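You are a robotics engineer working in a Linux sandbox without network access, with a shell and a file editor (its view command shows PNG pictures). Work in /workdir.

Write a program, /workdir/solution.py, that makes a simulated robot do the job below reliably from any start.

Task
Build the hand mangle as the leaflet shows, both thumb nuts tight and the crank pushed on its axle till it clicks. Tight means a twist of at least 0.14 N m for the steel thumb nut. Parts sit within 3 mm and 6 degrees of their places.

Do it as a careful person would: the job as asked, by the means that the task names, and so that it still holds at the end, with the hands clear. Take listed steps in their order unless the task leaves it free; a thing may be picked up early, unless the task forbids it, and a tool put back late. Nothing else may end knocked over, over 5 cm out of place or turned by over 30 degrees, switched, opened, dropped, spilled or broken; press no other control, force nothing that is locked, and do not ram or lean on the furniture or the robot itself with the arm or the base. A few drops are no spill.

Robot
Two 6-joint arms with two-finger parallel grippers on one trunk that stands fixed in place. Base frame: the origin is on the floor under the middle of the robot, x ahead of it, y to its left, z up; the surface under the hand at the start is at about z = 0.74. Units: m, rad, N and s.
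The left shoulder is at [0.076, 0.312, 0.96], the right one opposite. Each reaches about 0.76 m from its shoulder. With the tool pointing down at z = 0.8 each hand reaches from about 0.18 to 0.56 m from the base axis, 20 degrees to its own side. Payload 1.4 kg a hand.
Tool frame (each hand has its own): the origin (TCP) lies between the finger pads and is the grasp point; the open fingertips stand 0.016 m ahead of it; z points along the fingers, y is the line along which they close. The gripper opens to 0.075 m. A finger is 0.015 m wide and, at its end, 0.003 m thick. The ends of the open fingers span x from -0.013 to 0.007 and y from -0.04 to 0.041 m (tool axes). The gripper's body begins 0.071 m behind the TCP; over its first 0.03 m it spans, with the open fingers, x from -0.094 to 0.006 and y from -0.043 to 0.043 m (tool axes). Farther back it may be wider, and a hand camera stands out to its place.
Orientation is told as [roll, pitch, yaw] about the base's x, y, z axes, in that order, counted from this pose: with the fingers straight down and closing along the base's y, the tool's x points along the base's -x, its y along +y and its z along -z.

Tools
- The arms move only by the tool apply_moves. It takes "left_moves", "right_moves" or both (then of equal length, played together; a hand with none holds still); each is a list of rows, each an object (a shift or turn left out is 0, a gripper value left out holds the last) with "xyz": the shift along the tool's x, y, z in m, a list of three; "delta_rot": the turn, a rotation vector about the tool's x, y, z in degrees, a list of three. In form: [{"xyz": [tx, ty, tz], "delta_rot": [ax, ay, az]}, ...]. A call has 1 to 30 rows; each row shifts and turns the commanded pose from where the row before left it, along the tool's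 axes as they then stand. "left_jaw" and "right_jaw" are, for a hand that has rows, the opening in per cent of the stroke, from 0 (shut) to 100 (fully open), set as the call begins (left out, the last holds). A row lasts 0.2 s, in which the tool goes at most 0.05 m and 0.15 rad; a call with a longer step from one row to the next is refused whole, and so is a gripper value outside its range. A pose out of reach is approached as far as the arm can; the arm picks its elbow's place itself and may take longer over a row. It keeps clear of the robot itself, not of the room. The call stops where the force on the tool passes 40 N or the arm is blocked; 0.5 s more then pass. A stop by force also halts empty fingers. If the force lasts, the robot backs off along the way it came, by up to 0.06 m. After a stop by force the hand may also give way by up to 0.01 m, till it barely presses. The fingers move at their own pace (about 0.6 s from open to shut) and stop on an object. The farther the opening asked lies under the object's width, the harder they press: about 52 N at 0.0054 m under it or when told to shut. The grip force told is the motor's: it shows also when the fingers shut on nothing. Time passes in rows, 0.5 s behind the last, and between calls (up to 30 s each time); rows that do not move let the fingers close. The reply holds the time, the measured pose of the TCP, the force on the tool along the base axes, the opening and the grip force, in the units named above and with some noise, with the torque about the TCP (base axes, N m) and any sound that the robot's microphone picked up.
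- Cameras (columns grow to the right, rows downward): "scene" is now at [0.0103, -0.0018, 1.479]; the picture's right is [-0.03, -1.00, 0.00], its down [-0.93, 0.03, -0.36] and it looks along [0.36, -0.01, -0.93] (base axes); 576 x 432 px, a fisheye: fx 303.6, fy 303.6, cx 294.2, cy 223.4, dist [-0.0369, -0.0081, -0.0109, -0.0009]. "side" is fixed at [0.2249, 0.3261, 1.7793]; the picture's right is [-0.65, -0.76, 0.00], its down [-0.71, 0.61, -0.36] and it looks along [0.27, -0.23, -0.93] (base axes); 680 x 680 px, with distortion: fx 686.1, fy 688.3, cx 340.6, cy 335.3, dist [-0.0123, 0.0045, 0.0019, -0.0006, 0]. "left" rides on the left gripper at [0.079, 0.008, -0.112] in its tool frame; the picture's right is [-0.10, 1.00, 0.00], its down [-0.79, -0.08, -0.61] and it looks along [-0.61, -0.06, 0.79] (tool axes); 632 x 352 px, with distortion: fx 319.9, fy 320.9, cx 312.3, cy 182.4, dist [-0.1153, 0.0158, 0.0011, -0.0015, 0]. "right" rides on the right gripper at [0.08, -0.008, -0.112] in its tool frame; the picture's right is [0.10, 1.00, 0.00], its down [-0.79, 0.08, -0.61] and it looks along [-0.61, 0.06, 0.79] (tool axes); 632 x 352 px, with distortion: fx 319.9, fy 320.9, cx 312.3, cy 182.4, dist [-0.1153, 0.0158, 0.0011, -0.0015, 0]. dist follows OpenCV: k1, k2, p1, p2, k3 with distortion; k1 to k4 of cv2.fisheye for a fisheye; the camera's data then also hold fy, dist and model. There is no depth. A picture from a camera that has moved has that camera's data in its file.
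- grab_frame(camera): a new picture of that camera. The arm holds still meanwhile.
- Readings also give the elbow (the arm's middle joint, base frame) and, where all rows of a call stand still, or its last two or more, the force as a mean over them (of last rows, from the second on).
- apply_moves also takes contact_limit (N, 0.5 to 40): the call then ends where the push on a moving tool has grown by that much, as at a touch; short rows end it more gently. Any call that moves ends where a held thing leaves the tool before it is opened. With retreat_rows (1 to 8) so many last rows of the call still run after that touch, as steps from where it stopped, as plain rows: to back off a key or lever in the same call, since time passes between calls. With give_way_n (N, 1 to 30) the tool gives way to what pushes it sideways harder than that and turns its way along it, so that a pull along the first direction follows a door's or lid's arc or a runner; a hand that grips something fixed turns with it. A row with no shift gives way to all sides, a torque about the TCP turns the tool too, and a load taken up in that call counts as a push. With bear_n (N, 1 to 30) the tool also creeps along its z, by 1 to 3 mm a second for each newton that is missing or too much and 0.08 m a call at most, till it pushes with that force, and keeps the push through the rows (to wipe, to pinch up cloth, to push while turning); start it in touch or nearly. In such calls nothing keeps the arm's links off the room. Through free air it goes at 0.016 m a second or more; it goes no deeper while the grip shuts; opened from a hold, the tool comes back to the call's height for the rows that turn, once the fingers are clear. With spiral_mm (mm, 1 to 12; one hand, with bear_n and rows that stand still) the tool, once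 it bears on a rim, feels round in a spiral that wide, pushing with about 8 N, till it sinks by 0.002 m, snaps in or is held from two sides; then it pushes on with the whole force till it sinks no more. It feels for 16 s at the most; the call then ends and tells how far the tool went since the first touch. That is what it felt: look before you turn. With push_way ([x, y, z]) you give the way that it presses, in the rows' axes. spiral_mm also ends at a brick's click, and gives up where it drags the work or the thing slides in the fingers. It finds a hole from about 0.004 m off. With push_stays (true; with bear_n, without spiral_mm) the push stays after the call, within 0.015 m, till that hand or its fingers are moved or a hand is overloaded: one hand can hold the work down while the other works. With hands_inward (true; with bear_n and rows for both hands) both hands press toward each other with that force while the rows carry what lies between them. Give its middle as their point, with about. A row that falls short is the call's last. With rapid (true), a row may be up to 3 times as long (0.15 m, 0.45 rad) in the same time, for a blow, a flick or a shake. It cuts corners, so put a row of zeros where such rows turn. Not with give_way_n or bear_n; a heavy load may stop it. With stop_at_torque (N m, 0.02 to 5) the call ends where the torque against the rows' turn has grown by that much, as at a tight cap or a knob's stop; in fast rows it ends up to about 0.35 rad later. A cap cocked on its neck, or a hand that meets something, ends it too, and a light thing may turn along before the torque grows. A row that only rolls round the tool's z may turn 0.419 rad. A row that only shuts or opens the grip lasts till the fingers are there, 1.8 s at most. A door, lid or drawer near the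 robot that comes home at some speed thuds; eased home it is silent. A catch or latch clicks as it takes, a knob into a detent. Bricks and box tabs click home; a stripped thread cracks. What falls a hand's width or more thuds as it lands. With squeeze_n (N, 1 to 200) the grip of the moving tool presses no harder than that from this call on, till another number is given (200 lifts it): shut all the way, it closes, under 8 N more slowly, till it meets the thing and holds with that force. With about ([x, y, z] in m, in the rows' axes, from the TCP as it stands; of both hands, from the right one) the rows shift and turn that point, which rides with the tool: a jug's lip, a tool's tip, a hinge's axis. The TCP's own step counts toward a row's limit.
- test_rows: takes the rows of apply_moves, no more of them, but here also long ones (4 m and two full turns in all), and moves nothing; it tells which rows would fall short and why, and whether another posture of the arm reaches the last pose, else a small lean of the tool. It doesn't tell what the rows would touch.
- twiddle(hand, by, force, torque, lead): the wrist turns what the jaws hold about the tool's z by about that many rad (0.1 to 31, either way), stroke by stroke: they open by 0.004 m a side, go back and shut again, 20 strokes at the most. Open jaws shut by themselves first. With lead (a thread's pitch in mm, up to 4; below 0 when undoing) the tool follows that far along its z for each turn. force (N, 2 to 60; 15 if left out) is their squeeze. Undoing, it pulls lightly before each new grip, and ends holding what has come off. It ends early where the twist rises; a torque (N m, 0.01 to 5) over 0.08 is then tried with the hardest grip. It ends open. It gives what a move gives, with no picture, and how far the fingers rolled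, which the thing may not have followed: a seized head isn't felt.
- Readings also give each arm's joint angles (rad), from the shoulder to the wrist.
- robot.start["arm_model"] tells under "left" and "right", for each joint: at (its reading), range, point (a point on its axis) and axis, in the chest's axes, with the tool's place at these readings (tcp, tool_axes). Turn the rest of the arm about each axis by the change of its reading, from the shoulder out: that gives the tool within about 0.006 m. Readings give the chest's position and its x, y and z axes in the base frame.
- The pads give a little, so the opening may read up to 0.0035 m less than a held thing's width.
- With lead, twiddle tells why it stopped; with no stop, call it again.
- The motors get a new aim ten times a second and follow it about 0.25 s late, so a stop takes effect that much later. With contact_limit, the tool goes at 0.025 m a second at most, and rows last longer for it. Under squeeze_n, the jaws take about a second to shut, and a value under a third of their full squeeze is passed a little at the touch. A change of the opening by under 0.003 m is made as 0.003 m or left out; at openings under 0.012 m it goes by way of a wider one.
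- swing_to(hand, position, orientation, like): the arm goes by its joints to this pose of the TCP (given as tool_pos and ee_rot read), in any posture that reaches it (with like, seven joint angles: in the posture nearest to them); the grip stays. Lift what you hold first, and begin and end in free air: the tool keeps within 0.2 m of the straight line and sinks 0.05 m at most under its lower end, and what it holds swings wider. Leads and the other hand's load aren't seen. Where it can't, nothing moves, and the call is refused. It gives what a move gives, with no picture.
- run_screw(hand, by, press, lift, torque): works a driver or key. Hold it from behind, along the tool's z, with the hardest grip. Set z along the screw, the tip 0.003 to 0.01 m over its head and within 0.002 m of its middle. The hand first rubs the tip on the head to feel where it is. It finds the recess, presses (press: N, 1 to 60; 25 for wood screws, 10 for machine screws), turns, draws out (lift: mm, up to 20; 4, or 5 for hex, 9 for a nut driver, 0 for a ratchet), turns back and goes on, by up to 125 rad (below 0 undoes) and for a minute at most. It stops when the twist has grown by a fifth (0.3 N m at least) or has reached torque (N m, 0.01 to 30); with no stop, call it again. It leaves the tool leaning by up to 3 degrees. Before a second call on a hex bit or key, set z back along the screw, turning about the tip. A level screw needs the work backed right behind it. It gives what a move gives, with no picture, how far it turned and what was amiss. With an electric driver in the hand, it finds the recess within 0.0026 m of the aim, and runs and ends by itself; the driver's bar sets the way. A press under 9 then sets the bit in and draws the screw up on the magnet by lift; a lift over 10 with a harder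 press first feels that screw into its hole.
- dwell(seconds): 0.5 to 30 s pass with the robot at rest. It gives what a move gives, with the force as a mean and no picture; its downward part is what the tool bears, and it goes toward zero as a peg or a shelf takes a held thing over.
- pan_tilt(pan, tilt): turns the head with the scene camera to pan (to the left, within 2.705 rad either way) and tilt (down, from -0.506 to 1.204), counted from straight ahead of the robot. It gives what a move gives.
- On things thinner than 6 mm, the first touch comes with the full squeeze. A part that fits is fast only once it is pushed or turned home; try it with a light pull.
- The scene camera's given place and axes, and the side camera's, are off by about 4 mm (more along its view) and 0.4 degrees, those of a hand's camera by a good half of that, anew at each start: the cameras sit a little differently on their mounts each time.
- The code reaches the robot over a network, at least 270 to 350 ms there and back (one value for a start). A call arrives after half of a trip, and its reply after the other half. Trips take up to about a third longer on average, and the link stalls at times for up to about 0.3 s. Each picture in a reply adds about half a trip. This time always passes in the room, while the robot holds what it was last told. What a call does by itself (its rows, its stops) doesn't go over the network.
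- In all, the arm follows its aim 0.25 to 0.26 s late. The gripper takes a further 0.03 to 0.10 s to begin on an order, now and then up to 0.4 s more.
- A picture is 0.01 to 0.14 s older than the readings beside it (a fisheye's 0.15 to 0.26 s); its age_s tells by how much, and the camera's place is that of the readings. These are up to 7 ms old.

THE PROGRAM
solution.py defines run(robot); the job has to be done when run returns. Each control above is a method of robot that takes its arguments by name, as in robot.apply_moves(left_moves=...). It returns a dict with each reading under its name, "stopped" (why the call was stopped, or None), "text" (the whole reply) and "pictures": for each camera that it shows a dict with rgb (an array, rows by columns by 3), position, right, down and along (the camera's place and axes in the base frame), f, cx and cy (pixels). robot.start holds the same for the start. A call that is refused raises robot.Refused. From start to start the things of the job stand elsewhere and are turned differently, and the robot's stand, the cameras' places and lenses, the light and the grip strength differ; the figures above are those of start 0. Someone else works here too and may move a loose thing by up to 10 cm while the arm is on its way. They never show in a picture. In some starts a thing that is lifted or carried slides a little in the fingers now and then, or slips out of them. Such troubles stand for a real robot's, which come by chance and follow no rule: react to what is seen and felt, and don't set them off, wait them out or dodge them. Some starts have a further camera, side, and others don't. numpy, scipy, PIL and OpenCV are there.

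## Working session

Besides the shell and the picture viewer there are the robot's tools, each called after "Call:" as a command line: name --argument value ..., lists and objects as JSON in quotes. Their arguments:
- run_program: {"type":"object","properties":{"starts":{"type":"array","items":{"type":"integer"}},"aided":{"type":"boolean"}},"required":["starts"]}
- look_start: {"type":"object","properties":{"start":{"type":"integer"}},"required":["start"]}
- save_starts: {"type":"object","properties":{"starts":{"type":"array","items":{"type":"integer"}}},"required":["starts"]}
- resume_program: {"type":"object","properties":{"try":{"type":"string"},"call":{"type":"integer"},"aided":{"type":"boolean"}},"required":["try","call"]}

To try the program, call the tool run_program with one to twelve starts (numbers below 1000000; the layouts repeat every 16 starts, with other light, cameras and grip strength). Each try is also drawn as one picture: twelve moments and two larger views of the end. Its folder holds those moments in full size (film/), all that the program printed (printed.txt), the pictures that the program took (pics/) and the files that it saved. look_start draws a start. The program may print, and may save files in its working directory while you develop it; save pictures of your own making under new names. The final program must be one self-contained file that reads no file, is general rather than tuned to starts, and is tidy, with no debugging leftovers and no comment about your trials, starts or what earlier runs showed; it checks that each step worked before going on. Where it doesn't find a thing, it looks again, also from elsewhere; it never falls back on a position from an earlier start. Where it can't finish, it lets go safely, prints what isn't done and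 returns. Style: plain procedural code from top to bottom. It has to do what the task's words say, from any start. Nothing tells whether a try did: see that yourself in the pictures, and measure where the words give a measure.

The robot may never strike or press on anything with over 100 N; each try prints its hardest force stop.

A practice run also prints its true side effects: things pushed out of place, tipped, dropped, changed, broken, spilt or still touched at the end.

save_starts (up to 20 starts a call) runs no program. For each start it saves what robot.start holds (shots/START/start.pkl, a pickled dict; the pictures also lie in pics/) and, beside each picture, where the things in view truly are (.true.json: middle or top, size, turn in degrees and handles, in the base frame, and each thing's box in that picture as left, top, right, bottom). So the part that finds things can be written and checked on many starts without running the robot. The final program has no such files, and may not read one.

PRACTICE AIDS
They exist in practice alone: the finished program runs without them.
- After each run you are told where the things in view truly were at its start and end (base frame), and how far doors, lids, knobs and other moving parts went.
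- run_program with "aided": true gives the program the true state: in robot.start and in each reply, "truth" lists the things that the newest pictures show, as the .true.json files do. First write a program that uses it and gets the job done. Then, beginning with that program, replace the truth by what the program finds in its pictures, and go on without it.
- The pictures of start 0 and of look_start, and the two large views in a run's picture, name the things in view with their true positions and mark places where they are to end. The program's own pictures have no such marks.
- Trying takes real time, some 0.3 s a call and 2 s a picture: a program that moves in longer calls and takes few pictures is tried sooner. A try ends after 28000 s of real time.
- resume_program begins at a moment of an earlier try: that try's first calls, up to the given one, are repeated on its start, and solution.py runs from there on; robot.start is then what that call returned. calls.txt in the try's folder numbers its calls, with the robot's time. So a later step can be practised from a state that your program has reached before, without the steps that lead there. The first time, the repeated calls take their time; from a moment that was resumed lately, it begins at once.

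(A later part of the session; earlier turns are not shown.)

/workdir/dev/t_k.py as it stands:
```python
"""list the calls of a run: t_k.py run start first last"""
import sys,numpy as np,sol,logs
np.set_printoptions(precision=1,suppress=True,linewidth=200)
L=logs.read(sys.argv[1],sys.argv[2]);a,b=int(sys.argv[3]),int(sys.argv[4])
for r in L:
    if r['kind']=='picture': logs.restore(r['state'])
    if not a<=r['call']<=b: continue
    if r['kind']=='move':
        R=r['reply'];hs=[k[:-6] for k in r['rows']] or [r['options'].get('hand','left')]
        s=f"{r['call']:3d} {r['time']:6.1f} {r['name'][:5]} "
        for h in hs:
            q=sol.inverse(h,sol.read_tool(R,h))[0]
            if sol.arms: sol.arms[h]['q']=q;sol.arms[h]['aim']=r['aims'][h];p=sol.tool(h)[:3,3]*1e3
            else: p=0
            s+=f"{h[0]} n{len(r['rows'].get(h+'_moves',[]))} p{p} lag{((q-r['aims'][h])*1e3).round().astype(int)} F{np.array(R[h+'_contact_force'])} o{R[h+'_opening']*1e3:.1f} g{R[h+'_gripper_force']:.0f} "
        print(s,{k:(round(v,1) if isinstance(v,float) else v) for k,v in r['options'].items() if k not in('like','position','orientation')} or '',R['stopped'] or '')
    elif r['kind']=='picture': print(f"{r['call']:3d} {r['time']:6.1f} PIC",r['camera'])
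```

Call:
run_program --starts '[7,12,1,3]' --aided true

```text
start 7: the program ran to its end; ended at 309 s after 123 calls; force stops 0; side effects: none; picture: runs/009_start7/film.png
truly, at the start (base frame, m): drip pan middle [0.545, -0.315, 0.76], turned 0.0 degrees; side frame middle [0.6, 0.215, 0.798], turned 0.0 degrees; lower bearing middle [0.415, 0.108, 0.76], turned -150.0 degrees; upper bearing middle [0.413, 0.063, 0.765], turned 91.0 degrees; rubber buffer middle [0.395, -0.128, 0.759], turned -1.0 degrees; side frame middle [0.525, 0.215, 0.798], turned 0.0 degrees; lower bearing middle [0.348, 0.195, 0.76], turned 12.0 degrees; upper bearing middle [0.298, -0.038, 0.765], turned -26.0 degrees; rubber buffer middle [0.341, -0.251, 0.759], turned 14.0 degrees; lower roller middle [0.48, 0.361, 0.768], turned -90.0 degrees; upper roller middle [0.469, 0.297, 0.768], turned -90.0 degrees; pressure bar middle [0.355, 0.01, 0.766], turned -90.0 degrees; feed apron middle [0.545, -0.235, 0.779], turned 0.0 degrees; steel thumb nut middle [0.381, -0.358, 0.759], turned 159.0 degrees; steel thumb nut middle [0.48, -0.183, 0.759], turned -69.0 degrees; mangle crank middle [0.408, -0.22, 0.763], turned -90.0 degrees
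truly, at the end (base frame, m): drip pan middle [0.544, -0.315, 0.76], turned 0.0 degrees; side frame middle [0.599, 0.215, 0.798], turned 0.0 degrees; lower bearing middle [0.389, 0.108, 0.76], turned 173.0 degrees; upper bearing middle [0.39, 0.065, 0.765], turned 80.0 degrees; rubber buffer middle [0.394, -0.128, 0.759], turned -1.0 degrees; side frame middle [0.524, 0.215, 0.798], turned 0.0 degrees; lower bearing middle [0.347, 0.195, 0.76], turned 12.0 degrees; upper bearing middle [0.405, 0.172, 0.765], turned 49.0 degrees; rubber buffer middle [0.34, -0.251, 0.759], turned 14.0 degrees; lower roller middle [0.479, 0.361, 0.768], turned -90.0 degrees; upper roller middle [0.468, 0.297, 0.768], turned -90.0 degrees; pressure bar middle [0.341, 0.01, 0.766], turned -90.0 degrees; feed apron middle [0.544, -0.235, 0.779], turned 0.0 degrees; steel thumb nut middle [0.434, -0.293, 0.759], turned 155.0 degrees; steel thumb nut middle [0.479, -0.183, 0.759], turned -69.0 degrees; mangle crank middle [0.407, -0.22, 0.763], turned -90.0 degrees

start 12: the program ran to its end; ended at 401 s after 146 calls; force stops 0; side effects: mangle base is still touched; picture: runs/009_start12/film.png
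truly, at the start (base frame, m): drip pan middle [0.637, -0.307, 0.76], turned -125.0 degrees; side frame middle [0.65, 0.265, 0.798], turned 0.0 degrees; lower bearing middle [0.349, 0.26, 0.76], turned -99.0 degrees; upper bearing middle [0.331, 0.126, 0.759], turned -142.0 degrees; rubber buffer middle [0.462, 0.166, 0.759], turned -99.0 degrees; side frame middle [0.575, 0.265, 0.798], turned 0.0 degrees; lower bearing middle [0.397, 0.249, 0.76], turned -58.0 degrees; upper bearing middle [0.346, 0.011, 0.765], turned 174.0 degrees; rubber buffer middle [0.423, -0.33, 0.749], turned -162.0 degrees; lower roller middle [0.53, 0.411, 0.768], turned -90.0 degrees; upper roller middle [0.519, 0.347, 0.768], turned -90.0 degrees; pressure bar middle [0.405, 0.06, 0.766], turned -90.0 degrees; feed apron middle [0.595, -0.185, 0.779], turned 0.0 degrees; steel thumb nut middle [0.382, -0.275, 0.759], turned 170.0 degrees; steel thumb nut middle [0.452, -0.278, 0.759], turned 120.0 degrees; mangle crank middle [0.458, -0.17, 0.763], turned -90.0 degrees
truly, at the end (base frame, m): drip pan middle [0.636, -0.308, 0.76], turned -125.0 degrees; side frame middle [0.649, 0.264, 0.798], turned 0.0 degrees; lower bearing middle [0.46, 0.281, 0.76], turned -161.0 degrees; upper bearing middle [0.462, 0.223, 0.765], turned -90.0 degrees; rubber buffer middle [0.402, 0.173, 0.762], turned -123.0 degrees; side frame middle [0.574, 0.265, 0.798], turned 0.0 degrees; upper bearing middle [0.493, -0.106, 0.765], turned 92.0 degrees; rubber buffer middle [0.518, -0.256, 0.759], turned -54.0 degrees; lower roller middle [0.53, 0.41, 0.768], turned -90.0 degrees; upper roller middle [0.518, 0.346, 0.768], turned -90.0 degrees; pressure bar middle [0.357, 0.064, 0.762], turned -98.0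 degrees; feed apron middle [0.594, -0.186, 0.779], turned 0.0 degrees; steel thumb nut middle [0.381, -0.275, 0.759], turned 170.0 degrees; steel thumb nut middle [0.451, -0.278, 0.759], turned 120.0 degrees; mangle crank middle [0.457, -0.17, 0.763], turned -90.0 degrees; brown work board middle [0.519, 0.06, 0.751], turned -90.0 degrees
solution.py:903: RuntimeWarning: overflow encountered in cast
  M = M.astype(np.float32)
solution.py:63: RuntimeWarning: invalid value encountered in matmul
  return pose(R, -(R @ T[..., :3, 3:])[..., 0])
solution.py:912: RuntimeWarning: invalid value encountered in subtract
  normal = (along * C[:, :56, 2:] - C[:, :56] * along[..., 2:])[..., 1::-1] * np.float32([1, -1])
solution.py:463: RuntimeWarning: invalid value encountered in divide
  x, y, d = P[..., 0] / z, P[..., 1] / z, pic['dist']
solution.py:696: RuntimeWarning: invalid value encountered in cast
  return np.round(np.arctan2(normal[..., 1], normal[..., 0]) / np.pi * 8).astype(int) % 8
solution.py:691: RuntimeWarning: invalid value encountered in cast
  u, v = np.moveaxis((uv + 1.5).astype(np.int32), -1, 0)
solution.py:608: RuntimeWarning: invalid value encountered in scalar divide
  return J.T @ (J * w[:, None]), J.T @ (w * offset), weight @ ((sure > .12) * np.exp(-(miss / .8) ** 2)) / weight.sum()

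start 1: the program ran to its end; ended at 328 s after 130 calls; force stops 0; side effects: mangle bar on the floor; picture: runs/009_start1/film.png
truly, at the start (base frame, m): drip pan middle [0.595, -0.365, 0.76], turned 0.0 degrees; side frame middle [0.65, 0.165, 0.798], turned 0.0 degrees; lower bearing middle [0.333, 0.089, 0.756], turned 104.0 degrees; upper bearing middle [0.524, 0.193, 0.765], turned 47.0 degrees; rubber buffer middle [0.428, -0.345, 0.759], turned 119.0 degrees; side frame middle [0.575, 0.165, 0.798], turned 0.0 degrees; lower bearing middle [0.484, 0.047, 0.76], turned -165.0 degrees; upper bearing middle [0.347, -0.155, 0.765], turned -168.0 degrees; rubber buffer middle [0.654, -0.435, 0.748], turned 138.0 degrees; lower roller middle [0.53, 0.311, 0.768], turned -90.0 degrees; upper roller middle [0.519, 0.247, 0.768], turned -90.0 degrees; pressure bar middle [0.405, -0.04, 0.766], turned -90.0 degrees; feed apron middle [0.592, -0.233, 0.779], turned 163.0 degrees; steel thumb nut middle [0.466, -0.399, 0.759], turned -27.0 degrees; steel thumb nut middle [0.428, -0.19, 0.759], turned -26.0 degrees; mangle crank middle [0.458, -0.27, 0.763], turned -90.0 degrees
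truly, at the end (base frame, m): drip pan middle [0.591, -0.365, 0.76], turned 0.0 degrees; side frame middle [0.648, 0.165, 0.798], turned 0.0 degrees; lower bearing middle [0.384, 0.123, 0.76], turned 20.0 degrees; upper bearing middle [0.522, 0.194, 0.765], turned 46.0 degrees; rubber buffer middle [0.424, -0.344, 0.759], turned 119.0 degrees; side frame middle [0.573, 0.166, 0.798], turned 0.0 degrees; lower bearing middle [0.382, 0.085, 0.76], turned 166.0 degrees; upper bearing middle [0.392, -0.295, 0.765], turned 180.0 degrees; rubber buffer middle [0.507, -0.287, 0.759], turned 168.0 degrees; lower roller middle [0.529, 0.312, 0.768], turned -90.0 degrees; upper roller middle [0.517, 0.248, 0.768], turned -90.0 degrees; pressure bar middle [0.211, -0.178, 0.027], turned -118.0 degrees; feed apron middle [0.589, -0.233, 0.779], turned 163.0 degrees; steel thumb nut middle [0.462, -0.398, 0.759], turned -27.0 degrees; steel thumb nut middle [0.425, -0.189, 0.759], turned -26.0 degrees; mangle crank middle [0.452, -0.27, 0.763], turned -95.0 degrees

start 3: the program ran to its end; ended at 511 s after 186 calls; force stops 0; side effects: mangle frame0 is still touched; mangle frame1 is still touched; picture: runs/009_start3/film.png
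truly, at the start (base frame, m): drip pan middle [0.511, -0.351, 0.76], turned 99.0 degrees; side frame middle [0.6, 0.215, 0.798], turned 0.0 degrees; lower bearing middle [0.485, 0.204, 0.76], turned 82.0 degrees; upper bearing middle [0.422, 0.239, 0.765], turned -62.0 degrees; rubber buffer middle [0.296, 0.078, 0.759], turned 68.0 degrees; side frame middle [0.525, 0.215, 0.798], turned 0.0 degrees; lower bearing middle [0.312, 0.323, 0.76], turned -64.0 degrees; upper bearing middle [0.438, 0.067, 0.765], turned -130.0 degrees; rubber buffer middle [0.266, -0.149, 0.748], turned 68.0 degrees; lower roller middle [0.48, 0.361, 0.768], turned -90.0 degrees; upper roller middle [0.469, 0.297, 0.768], turned -90.0 degrees; pressure bar middle [0.355, 0.01, 0.766], turned -90.0 degrees; feed apron middle [0.642, -0.292, 0.779], turned 41.0 degrees; steel thumb nut middle [0.391, -0.349, 0.759], turned 50.0 degrees; steel thumb nut middle [0.47, -0.156, 0.759], turned -5.0 degrees; mangle crank middle [0.408, -0.22, 0.763], turned -90.0 degrees
truly, at the end (base frame, m): drip pan middle [0.509, -0.351, 0.76], turned 99.0 degrees; side frame middle [0.605, 0.214, 0.799], turned 0.0 degrees; lower bearing middle [0.483, 0.204, 0.76], turned 82.0 degrees; upper bearing middle [0.421, 0.239, 0.765], turned -62.0 degrees; rubber buffer middle [0.344, 0.17, 0.759], turned 51.0 degrees; side frame middle [0.523, 0.22, 0.798], turned 0.0 degrees; lower bearing middle [0.311, 0.323, 0.76], turned -64.0 degrees; upper bearing middle [0.366, 0.073, 0.766], turned -94.0 degrees; lower roller middle [0.479, 0.361, 0.768], turned -90.0 degrees; upper roller middle [0.467, 0.297, 0.768], turned -90.0 degrees; pressure bar middle [0.321, 0.009, 0.765], turned -90.0 degrees;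 feed apron middle [0.421, -0.178, 0.774], turned -17.0 degrees; steel thumb nut middle [0.389, -0.349, 0.759], turned 50.0 degrees; steel thumb nut middle [0.468, -0.156, 0.759], turned -5.0 degrees; mangle crank middle [0.407, -0.222, 0.763], turned -94.0 degrees; brown work board middle [0.468, 0.01, 0.751], turned -90.0 degrees
```

```bash
cd /workdir; for s in 7 1 3; do echo "== $s"; grep -v "find " runs/009_start$s/say.txt | cut -c1-220; done
```

```text
== 7
[25 48s] missing []
[25 48s] STAGE upper_bearing_2 [-246.5  -58.7   13.9] up [ 0. -0.  1.] ('left', np.float64(6.4), array([-136.,  150.,    0.]), array([0., 0., 1.]), 10, 10)
[32 100s]  pick True o 25.5
[39 113s]  laid [-136.2  152.7   13.9] true [-136.  153.   14.] yaw 60.0 tilt 0 est-true [-0.2 -0.3 -0.1]
[39 113s] STAGE nut_2 [-162.9 -378.2    8.5] up [0. 0. 1.] ('right', np.float64(6.8), array([-136., -330.,    0.]), array([0., 0., 1.]), 0, 0)
[43 125s]  come_to failed nut_2 [-109.3 -312.9    8.5]
[43 125s]  pick False o 38.1
[84 210s] DRAG False 56.418193430351096 [ 491.5   27.1  752.1   -0.     0.  -142.5] None [537.8  23.3 751. ]
[116 287s] DRAG False 12.741169837355907 [451.   30.2 751.8  -0.    0.  -92.8] None [531.  20. 751.]
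[123 309s] Stopped in drag_board no hold on the board
== 1
[25 48s] missing []
[25 48s] STAGE upper_bearing_2 [-247.8 -125.    13.9] up [ 0. -0.  1.] ('right', np.float64(6.4), array([-200., -266.,    0.]), array([0., 0., 1.]), 10, 10)
[31 94s]  pick True o 25.3
[38 105s]  laid [-200.1 -266.8   13.9] true [-200. -267.   14.] yaw 180.0 tilt 0 est-true [-0.1  0.2 -0.1]
[38 105s] STAGE lower_bearing_2 [-261.2  118.7    4.7] up [-0.7  0.   0.7] ('left', np.float64(6.2), array([-200.,  150.,    0.]), array([0., 0., 1.]), 22, 20)
[47 137s]  pick True o 25.5
[54 149s]  laid [-198.9  152.     9.4] true [-199.  152.    9.] yaw 30.0 tilt 0 est-true [0.1 0.  0.4]
[54 149s] STAGE buffer_2 [  59.5 -405.6   -3. ] up [0. 0. 1.] ('right', np.float64(6.1), array([ -72., -266.,    0.]), array([0., 0., 1.]), 40, 40)
[61 173s]  pick True o 15.0
[63 176s]  retrace buffer_2 [6.8 3.6]
[69 187s]  laid [ -84. -258.    8.] true [ -85. -258.    8.] yaw 168.0 tilt 0 est-true [ 1. -0.  0.]
[112 280s] DRAG False 22.90375099338583 [444.6   6.5 752.1  -0.   -0.  -83.7] None [595. -30. 751.]
[119 304s] Stopped in drag_board no hold on the board
[123 310s] freed
[130 328s] Stopped in drag_board no hold on the board
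== 3
[67 210s] missing []
[67 210s] STAGE apron [  97.7 -312.3   27.8] up [-0.  0.  1.] ('right', np.float64(6.4), array([-104., -202.,    0.]), array([0., 0., 1.]), 40, 40)
[74 236s]  pick True o 39.3
[81 250s]  laid [-103.7 -202.    27.9] true [-101. -201.   28.] yaw -60.0 tilt 0 est-true [-2.7 -1.  -0.1]
[81 250s] STAGE buffer_1 [-248.5   58.     8. ] up [0. 0. 1.] ('left', np.float64(6.7), array([-200.,  150.,    0.]), array([0., 0., 1.]), 0, 0)
[88 276s]  pick True o 15.1
[95 288s]  laid [-199.8  149.5    8. ] true [-200.  150.    8.] yaw 51.0 tilt 0 est-true [ 0.2 -0.5  0. ]
[95 288s] STAGE buffer_2 [-277.9 -168.5   -3. ] up [ 0. -0.  1.] ('right', np.float64(6.6), array([-200., -170.,    0.]), array([0., 0., 1.]), 0, 0)
[102 313s]  pick True o 15.4
[109 325s]  laid [-198.9 -171.     8. ] true [-199. -171.    8.] yaw 127.0 tilt 180 est-true [ 0.1 -0.   0. ]
[157 427s] DRAG False 20.142759995742026 [ 457.    18.1  749.4    0.     0.  -108.9] None [511.  19. 750.]
[171 474s] Stopped in drag_board no hold on the board
[178 485s] freed
[186 511s] Stopped in drag_board no hold on the board
```

```bash
cd /workdir/dev; python3 t_k.py 9 7 53 72 | cut -c1-250
```

```text
 53  156.1 PIC right
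 54  159.9 apply r n12 p[ -23.1 -101.    66.1] lag[ -5 -24  17  16  -9  -9] F[-1.2 -1.4  0.3] o19.9 g0   
 55  161.6 apply r n4 p[ -23.4 -100.3   66.1] lag[ -4 -23  17  16  -9  -6] F[-4.7 -3.1  2.6] o5.6 g53  {'right_jaw': 0.0, 'squeeze_n': 200} 
 56  163.5 apply l n5 p[ 7.9 98.6 65.6] lag[-10   5 -36 -79  41  -3] F[ 6.4 -0.5  2.4] o5.6 g53 r n5 p[-26.3 -98.7  66.4] lag[-25   6 -29 -60  49 -29] F[ 5.3 -1.3  0.9] o5.6 g53   
 57  165.3 apply l n5 p[ 5.9 98.6 67. ] lag[-15   9 -36 -79  46  -6] F[ 6.8 -0.9  0.5] o5.6 g53 r n5 p[-28.1 -98.6  67.1] lag[-24  14 -26 -53  41 -28] F[ 5.2 -2.2  0.4] o5.6 g53   
 58  167.1 apply l n5 p[ 4.4 98.9 68.3] lag[-18   9 -38 -78  45  -9] F[ 7.4 -0.8  0.3] o5.6 g53 r n5 p[-28.8 -98.6  67.7] lag[-23  15 -28 -47  44 -26] F[ 4.8 -1.6  0.3] o5.6 g53   
 59  169.1 apply l n5 p[ 3.1 98.7 69.2] lag[-16  10 -43 -81  54  -4] F[ 6.7 -0.7  0.8] o5.3 g53 r n5 p[-29.8 -98.5  68.2] lag[-21  14 -24 -43  37 -26] F[ 5.9 -1.   0.2] o5.6 g53   
 60  171.0 apply l n5 p[ 2.  99.2 70.5] lag[-16  11 -42 -68  49 -13] F[ 6.3 -1.6 -0.5] o5.3 g54 r n5 p[-31.1 -98.3  68.7] lag[-23  13 -23 -61  49 -29] F[ 5.1 -2.4 -0.9] o5.6 g52   
 61  172.8 apply l n5 p[ 0.8 99.5 71.9] lag[-16  12 -38 -68  43  -9] F[ 8.4 -1.1  0.7] o5.3 g53 r n5 p[-32.1 -98.3  69.4] lag[-22  14 -21 -52  40 -26] F[ 4.1 -0.9 -0.2] o5.3 g53   
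 62  174.6 apply l n5 p[-1.5 99.2 73.2] lag[-19   9 -39 -99  55 -13] F[ 9.1 -1.4 -0.4] o5.3 g53 r n5 p[-33.3 -98.5  70.1] lag[-18  16 -18 -38  35 -27] F[ 3.9 -1.2  0. ] o5.3 g53   
 63  176.4 apply l n5 p[-3.6 99.4 74.6] lag[-21   9 -46 -96  57 -19] F[ 8.5 -2.3 -0.2] o5.6 g53 r n5 p[-34.6 -98.3  71.2] lag[-15  15 -25 -19  38 -25] F[ 4.2 -0.4 -0.6] o5.3 g53   
 64  178.2 apply l n5 p[-5.5 99.8 76.4] lag[-21  11 -44 -91  53 -15] F[10.3 -2.7 -1. ] o5.6 g53 r n5 p[-35.9 -98.2  72. ] lag[-18  16 -22 -33  34 -24] F[ 4.5 -0.2 -0.7] o5.3 g53   
 65  180.0 apply l n5 p[-7.6 99.6 78.2] lag[ -22   11  -54 -101   69  -17] F[11.5 -2.3 -2.6] o5.6 g53 r n5 p[-37.5 -98.   73.1] lag[-19  14 -24 -29  34 -28] F[ 3.5 -2.4  0. ] o5.3 g53   
 66  182.0 apply l n5 p[-11.7 100.6  80.5] lag[ -26    6  -50 -113   74  -28] F[10.7 -1.9 -0.5] o5.6 g53 r n5 p[-37.9 -97.6  74.8] lag[-19  19 -22 -38  29 -25] F[ 5.1 -0.3 -1.9] o5.3 g53   
 67  183.8 apply l n5 p[-16.3 102.   83.9] lag[ -25    7  -47 -104   69  -35] F[ 9.2 -2.6 -1. ] o5.6 g53 r n5 p[-39.7 -96.8  76.4] lag[-21  20 -22 -60  38 -32] F[ 5.3  0.3 -1.4] o5.6 g52   
 68  185.7 apply l n5 p[-20.6 102.9  88. ] lag[-22  10 -50 -79  61 -44] F[ 9.5 -2.5 -1.4] o5.6 g53 r n5 p[-42.9 -96.3  78.3] lag[-21  21 -28 -54  43 -33] F[ 7.7  1.1 -2.5] o5.6 g53   
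 69  187.5 apply l n5 p[-25.  103.4  90.9] lag[-21  18 -53 -84  73 -31] F[12.1 -2.2 -3.1] o5.3 g53 r n5 p[-47.3 -95.4  80.5] lag[-28  23 -30 -94  58 -42] F[ 9.4  0.2 -4.4] o5.6 g53   
 70  189.3 apply l n5 p[-31.8 105.1  94.3] lag[-27   9 -57 -91  99 -27] F[14.7 -0.7 -2.1] o5.6 g53 r n5 p[-52.8 -93.2  85.7] lag[ -26   17  -36 -107   76  -58] F[11.   1.6 -5.7] o5.6 g53   
 71  191.1 apply l n5 p[-42.1 106.9  99.5] lag[ -35    2  -61 -103  118  -50] F[14.6 -0.7 -2.2] o5.6 g53 r n5 p[-64.2 -92.2  92.3] lag[ -32   12  -35 -120   76  -62] F[ 9.9  0.7 -4. ] o5.6 g53   
 72  193.3 apply l n7 p[-66.6 107.5  95.7] lag[-28  -4 -40 -62 132 -39] F[6.9 1.2 0. ] o5.6 g53 r n7 p[-101.4  -90.3   79.9] lag[-22   7 -10 -28  25   1] F[ 0.9 -3.4  1.5] o5.6 g53   
```

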